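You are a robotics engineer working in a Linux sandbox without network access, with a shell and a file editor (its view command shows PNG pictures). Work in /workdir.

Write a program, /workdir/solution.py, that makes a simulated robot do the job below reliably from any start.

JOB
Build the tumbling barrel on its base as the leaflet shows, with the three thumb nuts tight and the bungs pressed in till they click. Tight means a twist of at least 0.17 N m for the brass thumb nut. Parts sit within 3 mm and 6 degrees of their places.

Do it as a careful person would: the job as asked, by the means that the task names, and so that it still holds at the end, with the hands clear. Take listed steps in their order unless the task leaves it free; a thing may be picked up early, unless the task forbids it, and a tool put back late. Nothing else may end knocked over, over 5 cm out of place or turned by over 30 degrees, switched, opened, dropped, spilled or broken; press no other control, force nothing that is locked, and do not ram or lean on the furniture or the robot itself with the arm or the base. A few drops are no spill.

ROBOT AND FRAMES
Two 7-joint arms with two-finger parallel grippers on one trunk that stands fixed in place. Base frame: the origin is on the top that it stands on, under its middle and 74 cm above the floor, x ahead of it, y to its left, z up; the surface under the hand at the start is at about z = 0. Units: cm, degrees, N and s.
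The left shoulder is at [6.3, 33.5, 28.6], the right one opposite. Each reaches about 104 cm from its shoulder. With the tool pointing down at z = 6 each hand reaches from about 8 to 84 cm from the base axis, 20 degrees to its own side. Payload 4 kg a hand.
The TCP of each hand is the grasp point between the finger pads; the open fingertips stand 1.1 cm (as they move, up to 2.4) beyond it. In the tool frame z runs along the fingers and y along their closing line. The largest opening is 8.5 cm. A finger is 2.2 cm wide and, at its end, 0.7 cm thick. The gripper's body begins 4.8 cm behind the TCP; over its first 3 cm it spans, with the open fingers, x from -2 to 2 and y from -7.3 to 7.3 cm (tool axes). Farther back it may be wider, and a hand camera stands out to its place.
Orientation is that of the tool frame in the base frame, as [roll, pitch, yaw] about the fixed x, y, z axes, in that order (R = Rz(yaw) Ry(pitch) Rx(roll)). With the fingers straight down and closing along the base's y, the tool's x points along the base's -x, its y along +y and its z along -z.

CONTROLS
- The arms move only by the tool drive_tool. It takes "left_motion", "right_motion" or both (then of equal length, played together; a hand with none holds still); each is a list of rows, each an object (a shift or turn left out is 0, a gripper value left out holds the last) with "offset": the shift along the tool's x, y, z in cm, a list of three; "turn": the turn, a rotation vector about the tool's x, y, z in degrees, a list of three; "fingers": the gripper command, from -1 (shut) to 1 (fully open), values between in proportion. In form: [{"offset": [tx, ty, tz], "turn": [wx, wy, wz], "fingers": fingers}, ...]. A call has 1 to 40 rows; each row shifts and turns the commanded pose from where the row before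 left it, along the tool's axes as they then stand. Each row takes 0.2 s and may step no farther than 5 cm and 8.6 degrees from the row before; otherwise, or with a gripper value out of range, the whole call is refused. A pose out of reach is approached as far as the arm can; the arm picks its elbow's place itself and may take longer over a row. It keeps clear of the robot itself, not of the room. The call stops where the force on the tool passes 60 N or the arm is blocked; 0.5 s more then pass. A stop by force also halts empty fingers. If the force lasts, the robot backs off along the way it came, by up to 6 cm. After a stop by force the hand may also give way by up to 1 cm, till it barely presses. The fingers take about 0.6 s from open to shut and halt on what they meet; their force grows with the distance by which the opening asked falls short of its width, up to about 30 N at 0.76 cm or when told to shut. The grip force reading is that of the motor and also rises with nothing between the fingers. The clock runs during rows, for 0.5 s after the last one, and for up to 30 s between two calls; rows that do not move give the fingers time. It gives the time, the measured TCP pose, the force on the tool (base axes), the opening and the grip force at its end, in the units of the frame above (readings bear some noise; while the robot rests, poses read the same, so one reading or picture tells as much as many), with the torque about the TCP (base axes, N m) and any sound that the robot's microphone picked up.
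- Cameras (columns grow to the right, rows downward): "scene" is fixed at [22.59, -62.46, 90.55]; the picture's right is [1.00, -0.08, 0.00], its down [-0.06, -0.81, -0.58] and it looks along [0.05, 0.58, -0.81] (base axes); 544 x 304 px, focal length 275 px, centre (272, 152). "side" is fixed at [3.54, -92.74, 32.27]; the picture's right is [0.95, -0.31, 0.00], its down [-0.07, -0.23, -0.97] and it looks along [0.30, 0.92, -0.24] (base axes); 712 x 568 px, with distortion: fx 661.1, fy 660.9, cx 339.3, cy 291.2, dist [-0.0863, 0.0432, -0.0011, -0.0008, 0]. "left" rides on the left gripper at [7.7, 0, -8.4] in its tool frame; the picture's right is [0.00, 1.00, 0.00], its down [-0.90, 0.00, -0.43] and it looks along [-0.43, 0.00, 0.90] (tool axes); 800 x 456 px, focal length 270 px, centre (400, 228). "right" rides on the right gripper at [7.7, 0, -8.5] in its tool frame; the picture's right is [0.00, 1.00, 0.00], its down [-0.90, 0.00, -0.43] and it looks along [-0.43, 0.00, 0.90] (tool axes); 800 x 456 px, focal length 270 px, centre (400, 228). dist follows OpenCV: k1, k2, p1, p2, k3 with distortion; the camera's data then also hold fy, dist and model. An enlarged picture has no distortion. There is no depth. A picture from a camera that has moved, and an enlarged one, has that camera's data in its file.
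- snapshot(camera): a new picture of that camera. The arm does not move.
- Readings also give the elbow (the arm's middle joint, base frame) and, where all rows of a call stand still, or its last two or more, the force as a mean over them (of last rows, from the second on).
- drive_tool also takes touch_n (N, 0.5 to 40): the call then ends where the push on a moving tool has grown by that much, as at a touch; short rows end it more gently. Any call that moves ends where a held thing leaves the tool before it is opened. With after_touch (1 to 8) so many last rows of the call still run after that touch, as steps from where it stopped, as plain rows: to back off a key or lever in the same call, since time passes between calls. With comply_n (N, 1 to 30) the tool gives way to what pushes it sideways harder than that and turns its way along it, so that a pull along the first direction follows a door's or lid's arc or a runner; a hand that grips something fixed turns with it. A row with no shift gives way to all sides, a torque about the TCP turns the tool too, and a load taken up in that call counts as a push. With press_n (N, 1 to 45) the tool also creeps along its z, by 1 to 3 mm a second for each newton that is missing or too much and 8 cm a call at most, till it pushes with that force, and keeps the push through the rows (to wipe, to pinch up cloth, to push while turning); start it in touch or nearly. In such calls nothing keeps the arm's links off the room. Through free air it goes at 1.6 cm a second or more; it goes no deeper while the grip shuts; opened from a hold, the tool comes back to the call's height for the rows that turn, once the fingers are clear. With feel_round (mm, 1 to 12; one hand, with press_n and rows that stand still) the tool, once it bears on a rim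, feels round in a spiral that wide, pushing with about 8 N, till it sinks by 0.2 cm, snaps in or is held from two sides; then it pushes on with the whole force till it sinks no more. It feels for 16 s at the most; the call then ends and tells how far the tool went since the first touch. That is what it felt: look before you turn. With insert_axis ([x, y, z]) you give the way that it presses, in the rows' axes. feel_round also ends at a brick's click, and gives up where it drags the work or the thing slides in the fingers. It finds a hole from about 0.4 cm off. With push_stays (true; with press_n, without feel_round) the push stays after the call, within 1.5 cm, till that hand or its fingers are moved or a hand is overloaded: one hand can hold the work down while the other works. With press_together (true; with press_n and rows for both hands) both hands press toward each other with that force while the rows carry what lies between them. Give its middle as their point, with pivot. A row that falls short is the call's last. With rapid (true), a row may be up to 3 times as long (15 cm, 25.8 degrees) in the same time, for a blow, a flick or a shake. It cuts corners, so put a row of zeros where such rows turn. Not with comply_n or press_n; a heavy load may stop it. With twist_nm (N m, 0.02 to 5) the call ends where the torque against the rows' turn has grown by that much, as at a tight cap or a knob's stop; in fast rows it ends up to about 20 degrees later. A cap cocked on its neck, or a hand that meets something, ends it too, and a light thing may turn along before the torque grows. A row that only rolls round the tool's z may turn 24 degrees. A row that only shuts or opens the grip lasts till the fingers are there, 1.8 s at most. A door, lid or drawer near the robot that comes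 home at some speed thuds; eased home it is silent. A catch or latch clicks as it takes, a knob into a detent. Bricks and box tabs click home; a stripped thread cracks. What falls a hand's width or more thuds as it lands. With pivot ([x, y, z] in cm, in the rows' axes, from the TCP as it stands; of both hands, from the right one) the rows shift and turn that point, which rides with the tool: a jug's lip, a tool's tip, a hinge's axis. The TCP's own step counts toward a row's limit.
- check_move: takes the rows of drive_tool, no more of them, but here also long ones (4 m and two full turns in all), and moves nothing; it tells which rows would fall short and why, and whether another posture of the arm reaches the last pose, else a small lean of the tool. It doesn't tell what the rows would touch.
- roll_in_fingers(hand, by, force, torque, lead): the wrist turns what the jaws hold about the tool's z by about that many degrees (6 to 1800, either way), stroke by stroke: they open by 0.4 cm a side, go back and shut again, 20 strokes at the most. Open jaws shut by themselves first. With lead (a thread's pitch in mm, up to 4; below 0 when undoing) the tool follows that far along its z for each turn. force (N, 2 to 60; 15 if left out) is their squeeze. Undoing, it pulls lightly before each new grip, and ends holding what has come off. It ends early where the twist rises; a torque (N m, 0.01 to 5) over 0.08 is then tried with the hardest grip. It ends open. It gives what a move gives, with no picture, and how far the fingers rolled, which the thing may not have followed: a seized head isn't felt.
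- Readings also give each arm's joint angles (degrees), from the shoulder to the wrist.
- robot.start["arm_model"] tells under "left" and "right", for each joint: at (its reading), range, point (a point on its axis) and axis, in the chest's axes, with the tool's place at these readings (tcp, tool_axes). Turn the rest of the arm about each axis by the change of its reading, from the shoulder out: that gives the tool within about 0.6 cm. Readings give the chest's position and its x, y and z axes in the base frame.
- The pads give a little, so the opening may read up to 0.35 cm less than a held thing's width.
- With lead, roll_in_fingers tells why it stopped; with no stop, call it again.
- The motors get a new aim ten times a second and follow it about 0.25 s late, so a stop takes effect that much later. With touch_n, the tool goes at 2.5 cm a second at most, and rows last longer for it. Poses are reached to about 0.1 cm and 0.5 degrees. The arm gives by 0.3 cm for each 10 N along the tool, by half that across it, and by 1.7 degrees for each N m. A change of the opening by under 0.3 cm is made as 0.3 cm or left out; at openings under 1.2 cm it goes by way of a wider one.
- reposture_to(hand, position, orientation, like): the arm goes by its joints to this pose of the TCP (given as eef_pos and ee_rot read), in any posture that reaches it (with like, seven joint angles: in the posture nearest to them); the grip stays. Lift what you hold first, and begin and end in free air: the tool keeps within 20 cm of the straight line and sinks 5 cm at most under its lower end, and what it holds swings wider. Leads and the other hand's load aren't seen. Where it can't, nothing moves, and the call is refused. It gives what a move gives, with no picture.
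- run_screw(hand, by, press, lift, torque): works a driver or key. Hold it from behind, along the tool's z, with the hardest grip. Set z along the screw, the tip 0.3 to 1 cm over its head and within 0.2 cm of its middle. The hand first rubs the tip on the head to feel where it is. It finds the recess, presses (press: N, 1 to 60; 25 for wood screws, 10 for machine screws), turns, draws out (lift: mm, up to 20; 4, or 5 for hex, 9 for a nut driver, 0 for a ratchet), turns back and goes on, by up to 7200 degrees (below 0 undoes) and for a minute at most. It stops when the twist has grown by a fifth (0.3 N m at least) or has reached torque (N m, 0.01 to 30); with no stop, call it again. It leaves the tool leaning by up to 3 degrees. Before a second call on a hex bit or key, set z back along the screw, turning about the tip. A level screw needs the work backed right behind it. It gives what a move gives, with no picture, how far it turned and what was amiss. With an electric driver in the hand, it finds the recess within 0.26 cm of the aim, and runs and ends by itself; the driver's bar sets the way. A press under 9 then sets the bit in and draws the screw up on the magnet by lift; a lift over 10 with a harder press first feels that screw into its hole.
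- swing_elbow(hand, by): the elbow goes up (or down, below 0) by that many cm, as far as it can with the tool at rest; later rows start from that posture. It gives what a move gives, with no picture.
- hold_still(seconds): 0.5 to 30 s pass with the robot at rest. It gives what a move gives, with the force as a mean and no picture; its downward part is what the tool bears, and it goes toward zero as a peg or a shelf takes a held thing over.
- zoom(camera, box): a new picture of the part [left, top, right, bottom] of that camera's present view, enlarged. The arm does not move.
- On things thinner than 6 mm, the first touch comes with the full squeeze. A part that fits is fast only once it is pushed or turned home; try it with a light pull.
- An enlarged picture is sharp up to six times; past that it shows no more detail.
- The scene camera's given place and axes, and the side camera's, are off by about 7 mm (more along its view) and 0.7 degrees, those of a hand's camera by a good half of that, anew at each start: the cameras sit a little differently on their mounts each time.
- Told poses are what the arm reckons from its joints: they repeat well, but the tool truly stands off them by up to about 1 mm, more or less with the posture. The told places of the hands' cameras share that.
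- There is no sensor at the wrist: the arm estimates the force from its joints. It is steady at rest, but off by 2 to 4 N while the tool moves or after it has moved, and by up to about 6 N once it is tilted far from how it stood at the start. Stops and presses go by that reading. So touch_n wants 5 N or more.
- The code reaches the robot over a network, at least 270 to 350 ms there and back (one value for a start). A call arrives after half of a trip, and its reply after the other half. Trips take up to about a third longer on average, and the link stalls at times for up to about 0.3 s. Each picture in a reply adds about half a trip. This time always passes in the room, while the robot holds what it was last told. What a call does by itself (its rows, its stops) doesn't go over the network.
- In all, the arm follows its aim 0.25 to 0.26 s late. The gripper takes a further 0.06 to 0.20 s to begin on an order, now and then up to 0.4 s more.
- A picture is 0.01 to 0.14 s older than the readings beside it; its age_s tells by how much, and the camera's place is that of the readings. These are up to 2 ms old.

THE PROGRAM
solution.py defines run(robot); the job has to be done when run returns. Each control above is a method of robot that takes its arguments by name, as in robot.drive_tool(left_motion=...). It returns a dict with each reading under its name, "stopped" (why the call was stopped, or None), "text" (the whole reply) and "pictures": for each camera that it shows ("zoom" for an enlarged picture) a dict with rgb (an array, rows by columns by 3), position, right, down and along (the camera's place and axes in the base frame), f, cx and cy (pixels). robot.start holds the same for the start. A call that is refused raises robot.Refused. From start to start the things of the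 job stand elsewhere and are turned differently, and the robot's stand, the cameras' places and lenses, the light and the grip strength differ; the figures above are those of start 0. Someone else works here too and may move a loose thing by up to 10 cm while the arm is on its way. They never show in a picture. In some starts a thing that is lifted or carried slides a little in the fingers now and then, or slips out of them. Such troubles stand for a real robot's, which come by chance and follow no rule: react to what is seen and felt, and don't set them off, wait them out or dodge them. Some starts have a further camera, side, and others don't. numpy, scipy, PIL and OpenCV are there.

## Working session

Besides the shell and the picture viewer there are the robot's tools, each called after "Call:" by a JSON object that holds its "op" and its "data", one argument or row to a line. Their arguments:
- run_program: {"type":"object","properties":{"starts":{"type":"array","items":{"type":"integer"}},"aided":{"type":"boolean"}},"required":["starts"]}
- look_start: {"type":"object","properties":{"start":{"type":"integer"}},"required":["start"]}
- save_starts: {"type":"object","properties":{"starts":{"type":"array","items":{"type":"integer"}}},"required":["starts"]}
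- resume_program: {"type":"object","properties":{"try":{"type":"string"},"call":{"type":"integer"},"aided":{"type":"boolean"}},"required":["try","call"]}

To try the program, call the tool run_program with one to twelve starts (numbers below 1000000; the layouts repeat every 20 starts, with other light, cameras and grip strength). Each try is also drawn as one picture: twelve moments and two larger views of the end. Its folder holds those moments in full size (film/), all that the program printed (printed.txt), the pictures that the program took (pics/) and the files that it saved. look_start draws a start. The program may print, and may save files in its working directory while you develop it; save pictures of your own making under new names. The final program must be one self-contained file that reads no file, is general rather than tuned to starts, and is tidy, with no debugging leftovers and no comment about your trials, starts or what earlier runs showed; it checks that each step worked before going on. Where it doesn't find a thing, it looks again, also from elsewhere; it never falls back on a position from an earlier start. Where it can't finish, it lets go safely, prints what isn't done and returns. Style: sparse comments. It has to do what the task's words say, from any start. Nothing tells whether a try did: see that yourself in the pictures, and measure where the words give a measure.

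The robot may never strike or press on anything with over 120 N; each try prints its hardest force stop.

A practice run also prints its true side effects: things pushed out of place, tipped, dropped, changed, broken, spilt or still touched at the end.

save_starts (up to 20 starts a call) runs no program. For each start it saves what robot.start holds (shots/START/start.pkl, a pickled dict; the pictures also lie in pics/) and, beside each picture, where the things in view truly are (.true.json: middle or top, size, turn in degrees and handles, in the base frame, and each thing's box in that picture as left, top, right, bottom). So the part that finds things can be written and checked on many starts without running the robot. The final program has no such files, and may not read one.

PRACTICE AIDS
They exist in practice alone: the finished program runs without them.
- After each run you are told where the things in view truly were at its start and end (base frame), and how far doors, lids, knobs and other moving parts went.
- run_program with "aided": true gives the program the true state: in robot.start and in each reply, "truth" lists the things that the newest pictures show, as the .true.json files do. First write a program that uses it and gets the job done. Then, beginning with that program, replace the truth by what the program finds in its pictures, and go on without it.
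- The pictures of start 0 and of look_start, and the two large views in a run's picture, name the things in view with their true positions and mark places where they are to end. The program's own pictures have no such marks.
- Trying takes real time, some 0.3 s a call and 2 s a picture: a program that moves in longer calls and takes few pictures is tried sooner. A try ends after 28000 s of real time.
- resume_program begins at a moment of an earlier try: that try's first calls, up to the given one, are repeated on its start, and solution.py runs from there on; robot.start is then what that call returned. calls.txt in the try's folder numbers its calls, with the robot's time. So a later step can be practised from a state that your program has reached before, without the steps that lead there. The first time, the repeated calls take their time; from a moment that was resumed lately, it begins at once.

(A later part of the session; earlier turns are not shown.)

```bash
cd /workdir; awk '/===== mount plate/{f=1} f' runs/mock_3/log.txt | cut -c1-200 | head -34; grep -c . runs/mock_10/log.txt; grep -v '^  #' runs/mock_10/log.txt | grep -v -E 'watch|fit \[|^> (insert|slide|check|take)' | cut -c1-200 | head -50; cat tmp/m10.txt
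```

```text
===== mount plate [ 0.  0. 10.] yaw 0.0 lean 0.0 cpu 91
> examine plate [ 26.9  -32.77   0.  ] yaw 0.0 lean 0.0 cpu 91
  #363 393 l drive 8  [ 23.87 -27.52  19.47] [-180.  -20.  -60.] F [0 0 0] op 8.5 q [ 76  36   0  80   8  44 -21] ['']
  #365 396 l drive 18  [ 29.93 -27.52  19.47] [180.  20.  60.] F [0 0 0] op 8.5 q [  60   44    0   65  -20   62 -113] ['']
    best [364, 366] examine plate 0.76 [0.36 0.35 0.36 0.38 0.76 0.76] [ 22.9  -32.99   0.02] yaw 93.8 lean 0.2 moved [0.52 0.29 0.02] ERR [-0.01 -0.    0.02] tilt 0
  -> examine True cpu 94
> take plate [ 22.9  -32.99   0.02] yaw 93.8 lean 0.2 left [ 0.24 -0.    4.22] yaw 180.0 lean 170.0  cpu 95
  #368 400 l drive 21  [ 22.87 -32.77   8.72] [-179.86   -9.82  -86.24] F [0 0 0] op 4.9 q [75 55  0 61 -2 55 13] ['']
    fit [369] take plate 0.79 [ 22.9  -32.94   0.01] yaw 93.8 lean 0.2 moved [-0.    0.06 -0.01] ERR [-0.01  0.07  0.01] tilt 0
  #370 402 l drive 10 {'touch_n': 10} [ 22.88 -32.69   4.23] [-179.95  -10.16  -86.22] F [0 0 0] op 4.9 q [75 58  0 63 -3 49 13] ['']
    fit [371] take plate 0.78 [ 22.89 -32.92   0.01] yaw 93.8 lean 0.3 moved [-0.    0.02 -0.  ] ERR [-0.01  0.09  0.01] tilt 0
  #372 403 l drive 1  [ 22.88 -32.69   4.23] [-179.95  -10.16  -86.22] F [0 0 0] op 3.38 q [75 58  0 63 -3 49 13] ['']
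  #373 403 l drive 4  [ 22.88 -32.69   6.73] [-179.95  -10.16  -86.22] F [0 0 0] op 3.38 q [75 56  0 63 -3 52 13] ['']
> insert [ 0.  0. 10.] yaw 0.0 lean 0.0 cpu 96
DROPPED plate [ 19.39 -27.35   1.9 ] [0. 0. 1.]
  #374 405 l drive 11  [ 28.52 -21.3   22.73] [-179.98  -10.05  -73.13] F [0 0 0] op 0 q [67 34  0 75 -1 61  7] ['the held thing left the tool']
!!! insert Setback it slipped out of the fingers
  #375 405 l drive 2  [ 28.52 -21.3   24.73] [-179.98  -10.05  -73.13] F [0 0 0] op 0 q [67 33  0 72 -1 64  7] ['']
  #376 405 l drive 1  [ 28.52 -21.3   24.73] [-179.98  -10.05  -73.13] F [0 0 0] op 0 q [67 33  0 72 -1 64  7] ['']
> search plate [[ 28.59 -21.5    4.  ]] cpu 97
  #377 408 l drive 12  [ 28.59 -21.5   24.  ] [180.   0.  -0.] F [0 0 0] op 8.5 q [ 67  42   0  58   0  81 -67] ['']
> examine plate [ 20.93 -27.23   0.  ] yaw 0.0 lean 0.0 cpu 98
  #379 409 l drive 5  [ 20.93 -27.23  20.54] [180.   0.  -0.] F [0 0 0] op 8.5 q [ 76  48   0  52   0  80 -76] ['']
  #381 412 l drive 18  [ 20.93 -27.23  20.54] [ 180.   -0. -120.] F [0 0 0] op 8.5 q [76 48  0 52  0 80 44] ['']
    best [380, 382] examine plate 0.78 [0.38 0.38 0.35 0.34 0.36 0.78] [ 19.39 -27.35   0.03] yaw 103.9 lean 0.2 moved [0.33 0.03 0.03] ERR [-0.    0.01  0.03] tilt 0
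  -> examine True cpu 101
> take plate [ 19.39 -27.35   0.03] yaw 103.9 lean 0.2 left [ 0.   -0.    4.11] yaw -120.0 lean 180.0  cpu 101
  #384 416 l drive 16  [ 19.38 -27.34   8.76] [179.93  -0.19 -16.08] F [0 0 0] op 4.9 q [ 78  53   0  64   0  63 -62] ['']
    fit [385] take plate 0.79 [ 19.33 -27.34   0.03] yaw 103.9 lean 0.3 moved [-0.06  0.01 -0.  ] ERR [-0.06  0.02  0.03] tilt 0
  #386 418 l drive 11 {'touch_n': 10} [ 19.32 -27.33   4.14] [179.98  -0.25 -16.06] F [0 0 0] op 4.9 q [ 78  57   0  66   0  58 -62] ['']
    fit [387] take plate 0.78 [ 19.31 -27.33   0.02] yaw 103.9 lean 0.3 moved [-0.02  0.01 -0.  ] ERR [-0.09  0.02  0.02] tilt 0
  #388 418 l drive 1  [ 19.32 -27.33   4.14] [179.98  -0.25 -16.06] F [0 0 0] op 3.38 q [ 78  57   0  66   0  58 -62] ['']
  #389 419 l drive 4  [ 19.32 -27.33   6.64] [179.98  -0.25 -16.06] F [0 0 0] op 3.38 q [ 78  55   0  65   0  61 -62] ['']
> insert [ 0.  0. 10.] yaw 0.0 lean 0.0 cpu 102
452
> survey cpu 1
> calibrate cpu 5
  error [0.17 0.25 0.09] [ 0.   -0.24 -0.23] base [36.5  -4.99  0.  ] yaw -0.0 lean 0.0 [0.27 0.38] ['right']
> calibrate cpu 7
  error [-0.2   0.03 -0.16] [ 0.37 -0.11  0.02] base [36.5 -5.   0. ] yaw -0.1 lean 0.0 [0.27 0.38] ['right', 'left']
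> measure_rack cpu 10
    best [8, 12, 16] survey leaflet 0.76 [0.43 0.52 0.76] [51.21  0.72  0.04] yaw 0.3 lean 89.9 moved [-0.8   8.72 -0.05] 
  loose [('plate', [31.8, -26.9]), ('nut', [56.6, -32.4]), ('nut', [56.9, -40.1]), ('nut', [55.9, -45.6]), ('bung', [50.7, -29.5]), ('bung', [42.3, -47.9]), ('bung', [33.4, -53.7])]
===== mount axle [0.  0.  0.8] yaw 0.0 lean 0.0 cpu 11
DROPPED axle [62.71 30.59  0.8 ] [-0.48  0.88  0.  ]
!!! insert Setback it slipped out of the fingers
> search axle [[43.59 12.35  4.  ]] cpu 13
    best [48, 50, 52, 54] search axle 0.27 [0.27 0.19 0.22 0.19 0.19 0.08 0.26] [38.05 16.38 10.06] yaw -1.8 lean 92.1 moved [ 0.14 -0.12  0.36] 
> search axle [[36.51 -4.99  4.07]] cpu 19
    best [56, 58, 60, 62] search axle 0.19 [0.19 0.19 0.   0.1 ] [42.96 -8.24 15.99] yaw 150.9 lean 173.5 moved [0.15 0.3  0.37] 
> search axle [[36.5  17.01  4.04]] cpu 24
    best [64, 66, 68, 70] search axle 0.18 [0.18 0.18 0.17 0.06 0.16] [38.02  8.52 10.78] yaw 13.0 lean 92.2 moved [  1.83 -11.12  -6.41] 
> search axle [[12.51 -5.    4.04]] cpu 29
    best [72, 74, 76, 78] search axle 0.54 [0.46 0.32 0.25 0.24 0.33 0.42 0.   0.54] [36.08 -5.07  0.8 ] yaw -0.2 lean 0.0 moved [  5.91   3.88 -15.21] 
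> examine axle [36.08 -5.07  0.8 ] yaw -0.2 lean 0.0 cpu 34
    best [80, 82] examine axle 0.15 [0.11 0.15] [36.32 -4.5   0.33] yaw 6.3 lean 7.0 moved [ 0.24  0.57 -0.46] 
    best [80, 82, 84] examine axle 0.12 [0.12 0.13] [36.58 -5.34  0.9 ] yaw -0.7 lean 1.5 moved [ 0.51 -0.27  0.1 ] 
    best [80, 82, 84, 86] examine axle 0.11 [0.11 0.13] [36.23 -5.28  0.78] yaw -2.1 lean 2.7 moved [ 0.15 -0.22 -0.02] 
  -> examine False cpu 37
> search axle [[ 36.51 -28.99   4.11]] cpu 37
    best [88, 90, 92, 94] search axle 0.36 [0.22 0.23 0.27 0.22 0.22 0.36 0.   0.  ] [ 35.98 -10.1    3.07] yaw 64.8 lean 88.8 moved [ 1.79  1.2  -2.15] 
> search axle [[60.51 -4.99  4.11]] cpu 46
    best [96, 98, 100, 103] search axle 0.24 [0.16 0.13 0.13 0.24 0.05 0.23 0.   0.  ] [50.17 15.41 16.6 ] yaw -157.4 lean 139.0 moved [ 1.57 24.8   2.36] 
> search axle [[12.5  17.    4.01]] cpu 53
    best [105, 107, 109, 111] search axle 0.27 [0.27 0.23 0.23 0.18 0.23 0.22 0.   0.  ] [23.68 14.77 17.18] yaw 29.9 lean 170.3 moved [-0.08  0.17 -0.54] 
> search axle [[60.5  17.01  4.08]] cpu 57
    best [113, 115, 117, 119] search axle 0.77 [0.77 0.77 0.77 0.13 0.77 0.16 0.19 0.  ] [66.01 24.46  0.93] yaw -150.1 lean 91.0 moved [  6.56 -12.34   0.36] ERR [-0.01  0.04  0.01] tilt 90
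> examine axle [66.01 24.46  0.93] yaw -150.1 lean 91.0 cpu 62
    best [121, 123] examine axle 0.58 [0.58 0.57] [66.05 24.42  0.84] yaw -152.1 lean 89.7 moved [ 0.04 -0.05 -0.09] ERR [ 0.01 -0.02  0.09] tilt 90
  -> examine True cpu 63
> restage axle [66.05 24.42  0.84] yaw -152.1 lean 89.7  cpu 63
> set_down [16.51  0.99  0.04] yaw 60.0 lean 0.1 cpu 66
    best [132] set_down axle 0.78 [0.78 0.57 0.78] [16.49  1.01 21.14] yaw 60.0 lean 0.1 moved [-0.02  0.01 -0.01] ERR [-0.03  0.    0.09] tilt 0
    best [135] set_down axle 0.83 [0.83 0.79 0.83] [16.52  1.    0.84] yaw 60.0 lean 0.1 moved [0.01 0.01 0.  ] ERR [-0.02  0.01  0.09] tilt 0
  -> restage True cpu 69
> examine axle [16.51  0.99  0.09] yaw 60.0 lean 0.1 cpu 69
    best [141, 143] examine axle 0.66 [0.66 0.66] [16.52  0.97  0.16] yaw 59.7 lean 0.1 moved [ 0.   -0.02  0.07] ERR [-0.   -0.01  0.16] tilt 0
  -> examine True cpu 70
    best [160] check base 0.85 [0.85 0.85] [36.51 -4.97  0.  ] yaw -0.0 lean 0.0 moved [-0.01 -0.04  0.  ] 
===== mount vane [2.81 1.62 0.8 ] yaw 30.0 lean 0.0 cpu 75
DROPPED vane [20.92  5.1   0.25] [-0.99  0.11  0.  ]
!!! insert Setback it slipped out of the fingers
> search vane [[39.11 14.19  4.  ]] cpu 77
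    best [173, 175, 177, 179] search vane 0.43 [0.33 0.38 0.35 0.31 0.27 0.3  0.22 0.15] [34.22 -3.26  0.8 ] yaw 149.7 lean 0.1 moved [  0.95 -20.63 -10.62] 
> examine vane [34.22 -3.26  0.8 ] yaw 149.7 lean 0.1 cpu 81
```

```bash
cd /workdir && ls && wc -l dev/src/*.py dev/*.py && cat mk.sh && pgrep -af python | head
```

```text
__pycache__
bak
dev
mk.sh
pics
runs
shots
solution.py
start0
tmp
   108 dev/src/a_math.py
   164 dev/src/b_arm.py
   224 dev/src/c_shapes.py
   301 dev/src/d_view.py
   536 dev/src/e_job.py
    33 dev/cal1.py
   102 dev/core0.py
    52 dev/data.py
    87 dev/dbg.py
    31 dev/e1.py
    29 dev/e10.py
    32 dev/e2.py
    28 dev/e3.py
    15 dev/e4.py
    51 dev/e5.py
    23 dev/e6.py
    30 dev/e7.py
    24 dev/e8.py
    18 dev/e9.py
    12 dev/e_head.py
    23 dev/geo1.py
    35 dev/geo2.py
    82 dev/geo3.py
    19 dev/geo4.py
    21 dev/k1.py
    43 dev/lib0.py
   143 dev/mock.py
     1 dev/model14.py
    14 dev/show.py
    14 dev/t1.py
    15 dev/t2.py
    38 dev/t3.py
    23 dev/t4.py
    23 dev/t5.py
    33 dev/t6.py
    31 dev/t7.py
    14 dev/t8.py
    25 dev/util.py
    33 dev/x1.py
   103 dev/x2.py
    85 dev/x3.py
    89 dev/x4.py
    16 dev/x5.py
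  2823 total
#!/bin/bash
cd /workdir
cat dev/src/*.py "$@" > solution.py && python3 -m py_compile solution.py && wc -l solution.py
5194 timeout 560 python3 dev/mock.py 10 axle vane nut
```

```bash
cd /workdir && cat dev/src/a_math.py dev/src/b_arm.py
```

```text
"""Builds the tumbling barrel on its base. Units: cm, degrees, N."""
from contextlib import suppress
from functools import cached_property, lru_cache
from itertools import combinations, dropwhile, islice, product

import cv2
import numpy as np
from scipy.ndimage import gaussian_filter1d
from scipy.optimize import least_squares
from scipy.spatial.transform import Rotation

UP = np.array([0.0, 0.0, 1.0])


class Trouble(Exception):
    """The job can't go on."""


class Setback(Exception):
    """A step went wrong and may be tried again."""


# ---------------------------------------------------------------- poses (4 x 4)

def shift(x=0.0, y=0.0, z=0.0):
    T = np.eye(4)
    T[:3, 3] = x, y, z
    return T


def turn(vector):
    T = np.eye(4)
    T[:3, :3] = cv2.Rodrigues(np.radians(np.asarray(vector, float)))[0]
    return T


def rx(angle):
    return turn([angle, 0, 0])


def ry(angle):
    return turn([0, angle, 0])


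def rz(angle):
    return turn([0, 0, angle])


def many(shifts, turns):
    poses = np.tile(np.eye(4), (len(shifts), 1, 1))
    poses[:, :3, 3], poses[:, :3, :3] = shifts, Rotation.from_rotvec(np.radians(turns)).as_matrix()
    return poses


def inverse(T):
    return np.linalg.inv(T)


def apply(T, points):
    return np.asarray(points) @ T[:3, :3].T + T[:3, 3]


def rotation(T):
    return np.degrees(Rotation.from_matrix(T[:3, :3]).as_rotvec())


def placed(point, T):
    T = T.copy()
    T[:3, 3] = point
    return T


def raised(T, z):
    return placed([T[0, 3], T[1, 3], z], T)


def wrap(angle):
    return (angle + 180) % 360 - 180


def unit(angle):
    return np.array([np.cos(np.radians(angle)), np.sin(np.radians(angle)), 0.0])


def heading(vector):
    return np.degrees(np.arctan2(vector[1], vector[0]))


def norm(vector):
    return np.linalg.norm(vector, axis=-1)


def apart(A, B):
    return norm(A[:2, 3] - B[:2, 3])


def lean(T):
    return np.degrees(np.arccos(np.clip(T[2, 2], -1, 1)))


def along(axis):
    """A turn that takes z to the axis and leaves y level."""
    return rz(heading(axis)) @ ry(np.degrees(np.arccos(np.clip(axis[2] / norm(axis), -1, 1))))


def down(yaw, pitch=0.0):
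    """Fingers down, the camera's side toward yaw; pitch swings the fingers to that side."""
    return rz(yaw) @ rx(180) @ ry(pitch)


# ---------------------------------------------------------------- arms

MOUNT = shift(7.70, 0, -8.485) @ rz(90) @ rx(-25.5)
FOCAL, CENTRE = 270.5, np.array([400.0, 228.0])
TIP = 2.43
WIDE = 8.5


def tip(opening):
    """How far the fingertips stand beyond the TCP."""
    return min(TIP, (5.68 ** 2 - (opening / 2 - 0.55) ** 2) ** 0.5 - 3.2)


class Arm:
    def __init__(self, robot, name):
        self.robot, self.name = robot, name
        self.error, self.wood, self.load, self.dropped = np.eye(4), None, None, None
        self.read_model(robot.start['arm_model'][name], np.array(robot.start['chest position']))
        self.read(robot.start)
        self.aim = self.T
        outward = 55 * np.sign(self.shoulder[1])
        self.home = shift(*(self.shoulder + 44 * unit(outward) + 7 * UP)) @ down(outward)

    def read_model(self, model, chest):
        """Straightens the told arm to get its shoulder, link lengths and joint senses."""
        T, axes, points = np.eye(4), [], []
        for axis, point, angle in zip(np.array(model['axis']), np.array(model['point']), model['at']):
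            axes.append(T[:3, :3] @ axis)
            points.append(apply(T, point) + chest)
            T = T @ shift(*point) @ turn(-angle * axis / norm(axis)) @ shift(*-point)
        self.sense = np.sign([axis[1 if i % 2 else 2] for i, axis in enumerate(axes)])
        self.flange = np.eye(4)
        self.flange[:3, :3] = np.round(T[:3, :3] @ np.array(model['tool_axes']).T)
        self.shoulder = np.array([points[0][0], points[0][1], points[1][2]])
        self.links = np.diff([points[1][2], points[3][2], points[5][2], (apply(T, model['tcp']) + chest)[2]])
        self.limit = np.array(model['range'])[:, 1]

    def joints(self, T):
        """Joint angles for a tool pose with the elbow up, or None."""
        upper, fore, hand = self.links
        wrist = T[:3, 3] - hand * T[:3, 2] - self.shoulder
        span = norm(wrist)
        bend = (span ** 2 - upper ** 2 - fore ** 2) / (2 * upper * fore)
        if abs(bend) >= 1:
            return None
        q1, q4 = heading(wrist), np.degrees(np.arccos(bend))
        q2 = np.degrees(np.arccos(wrist[2] / span) - np.arccos((span ** 2 + upper ** 2 - fore ** 2) / (2 * span * upper)))
        rest = (rz(q1) @ ry(q2 + q4)).T @ T @ self.flange.T
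        q5, q6 = heading(rest[:, 2]), lean(rest)
        q7 = heading(((rz(q5) @ ry(q6)).T @ rest)[:, 0])
        return np.array([q1, q2, 0, q4, q5, q6, q7]) * self.sense

    def strain(self, T):
        """How awkward a tool pose is; infinite out of reach."""
        q = self.joints(T)
        if q is None or min(q[3], abs(q[5])) < 12 or np.any(abs(q) > self.limit - [30, 5, 0, 2.5, 65, 4, 0]):
            return np.inf
        return ((max(0, abs(q[6]) - 80) / 40) ** 2 + max(0, q[3] - 137) / 4 + (max(0, 50 - q[3]) / 12) ** 2
                + (q[4] / 70) ** 2 + max(0, 25 - abs(q[5])) / 6)

    def read(self, reply):
        self.reply = reply
        self.T = shift(*reply[self.name + '_eef_pos'])
        self.T[:3, :3] = Rotation.from_euler('xyz', reply[self.name + '_ee_rot'], degrees=True).as_matrix()
        self.q = np.array(reply[self.name + '_joint angles'])
        self.opening = reply[self.name + '_opening']

    def drive(self, way, opening=None, step=4.8, **options):
        """Leads the commanded pose through the poses of way; False if it was stopped."""
        rows, last, free = [], self.aim, True
        for T in way:
            move = inverse(last) @ T
            count = int(max(1, np.ceil(norm(move[:3, 3]) / step), np.ceil(norm(rotation(move)) / 8.4)))
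            spin = rotation(move) / count
            rows += [{'offset': (turn(-i * spin)[:3, :3] @ move[:3, 3] / count).tolist(), 'turn': spin.tolist()}
                     for i in range(count)]
            last = T
        if opening is not None:
            rows[0]['fingers'] = float(np.clip(opening / 4.26 - 1, -1, 1))
        while rows and free:
            self.read(self.robot.drive_tool(**{self.name + '_motion': rows[:40]}, **options))
            rows, free = rows[40:], not self.reply['stopped'] and 'out of reach' not in self.reply['text']
        if 'as far along as the tool got' in self.reply['text']:
            self.aim = raised(last, self.T[2, 3])
        else:
            self.aim = last if free else self.T
        if self.load and ('left the tool' in self.reply['text'] or self.opening < 0.25):
            self.dropped, self.load = Thing(self.load.kind, self.T @ self.load.T), None
            raise Setback('it slipped out of the fingers')
        return free

    def arrived(self, T, within=0.22):
        miss = inverse(self.T) @ T
        return norm(miss[:3, 3]) < within and norm(rotation(miss)) < 4 * within

    def go(self, *way, **options):
        """A move through free air."""
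        free = self.drive(way, **options)
        if free and not self.arrived(way[-1]):
            self.aim = self.T
            free = self.drive(way[-1:]) and self.arrived(way[-1], 0.6)
        if not free:
            raise Setback('the arm was held up')

    def step(self, T, view, **options):
        """From where the view was taken to T: up before sideways, sideways before down."""
        T = T @ inverse(view.tool) @ self.aim
        corner = raised(T, self.aim[2, 3]) if T[2, 3] < self.aim[2, 3] else raised(self.aim, T[2, 3])
        return self.drive([corner, T], step=0.5, **options)

    def grip(self, opening):
        self.drive([self.aim], opening=opening)

    def roll(self, angle):
        """Screws on the nut between the fingers; True once it is tight."""
        self.read(self.robot.roll_in_fingers(hand=self.name, by=angle, force=15, torque=0.25, lead=1.0))
        self.aim = self.T
        return 'rose to the torque' in self.reply['text']

    def polar(self, T):
        """Azimuth and radius round the shoulder, height, wrist turn and lean of a tool pose."""
        radial = T[:3, 3] - self.shoulder
        local = rz(-heading(radial)) @ placed([0, 0, 0], T)
        axis = np.cross(-UP, local[:3, 2])
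        tilt = axis / max(norm(axis), 1e-9) * (180 - lean(local))
        return np.r_[heading(radial), norm(radial[:2]), T[2, 3], heading((turn(-tilt) @ local)[:, 0]), tilt]

    def way(self, T, height, bulge=0):
        """From above the hand to above T, round the shoulder and without winding the wrist past its end."""
        first, last = (self.polar(raised(end, max(height, end[2, 3]))) for end in (self.aim, T))
        wound = -self.q[6] * self.sense[6]
        first[3] = wound + wrap(first[3] - wound)
        change = last - first
        count = int(max(norm([np.radians(change[0]) * max(first[1], last[1]), abs(change[1]) + 3 * abs(bulge), change[2]]) / 4.5,
                        norm([abs(change[0] + change[3]), *change[4:]]) / 7.8)) + 2
        steps = np.linspace(first, last, count)
        steps[:, 1] += bulge * np.sin(np.linspace(0, np.pi, count))
        return [raised(shift(*(self.shoulder + radius * unit(azimuth))), z) @ rz(azimuth) @ turn(tilt) @ down(wrist)
                for azimuth, radius, z, wrist, *tilt in steps]

    def twisted(self):
        q = self.joints(self.T)
        return q is not None and max(abs(wrap(self.q - q))[[0, 2, 6]]) > 40

    def reposture(self):
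        T = self.aim
        with suppress(self.robot.Refused):
            self.read(self.robot.reposture_to(
                hand=self.name, position=T[:3, 3].tolist(), like=self.joints(self.T).tolist(),
                orientation=Rotation.from_matrix(T[:3, :3]).as_euler('xyz', degrees=True).tolist()))
        self.aim = T if self.arrived(T) else self.T

    def picture(self, points=None):
        """The whole view, or one enlarged to show the points."""
        if points is None:
            return View(self, self.robot.snapshot(camera=self.name)['pictures'][self.name])
        seen = apply(inverse(self.T @ MOUNT @ self.error), points)
        pixels = np.clip(CENTRE + FOCAL * seen[:, :2] / np.maximum(seen[:, 2:], 1e-3), 0, 2 * CENTRE)
        half = CENTRE * np.clip(np.max((np.ptp(pixels, axis=0) / 2 + 10) / CENTRE), 1 / 5, 1)
        middle = np.clip((pixels.min(0) + pixels.max(0)) / 2, half, 2 * CENTRE - half)
        box = np.clip(np.r_[middle - half, middle + half], 0, np.r_[2 * CENTRE, 2 * CENTRE])
        return View(self, self.robot.zoom(camera=self.name, box=box.tolist())['pictures']['zoom'])
```

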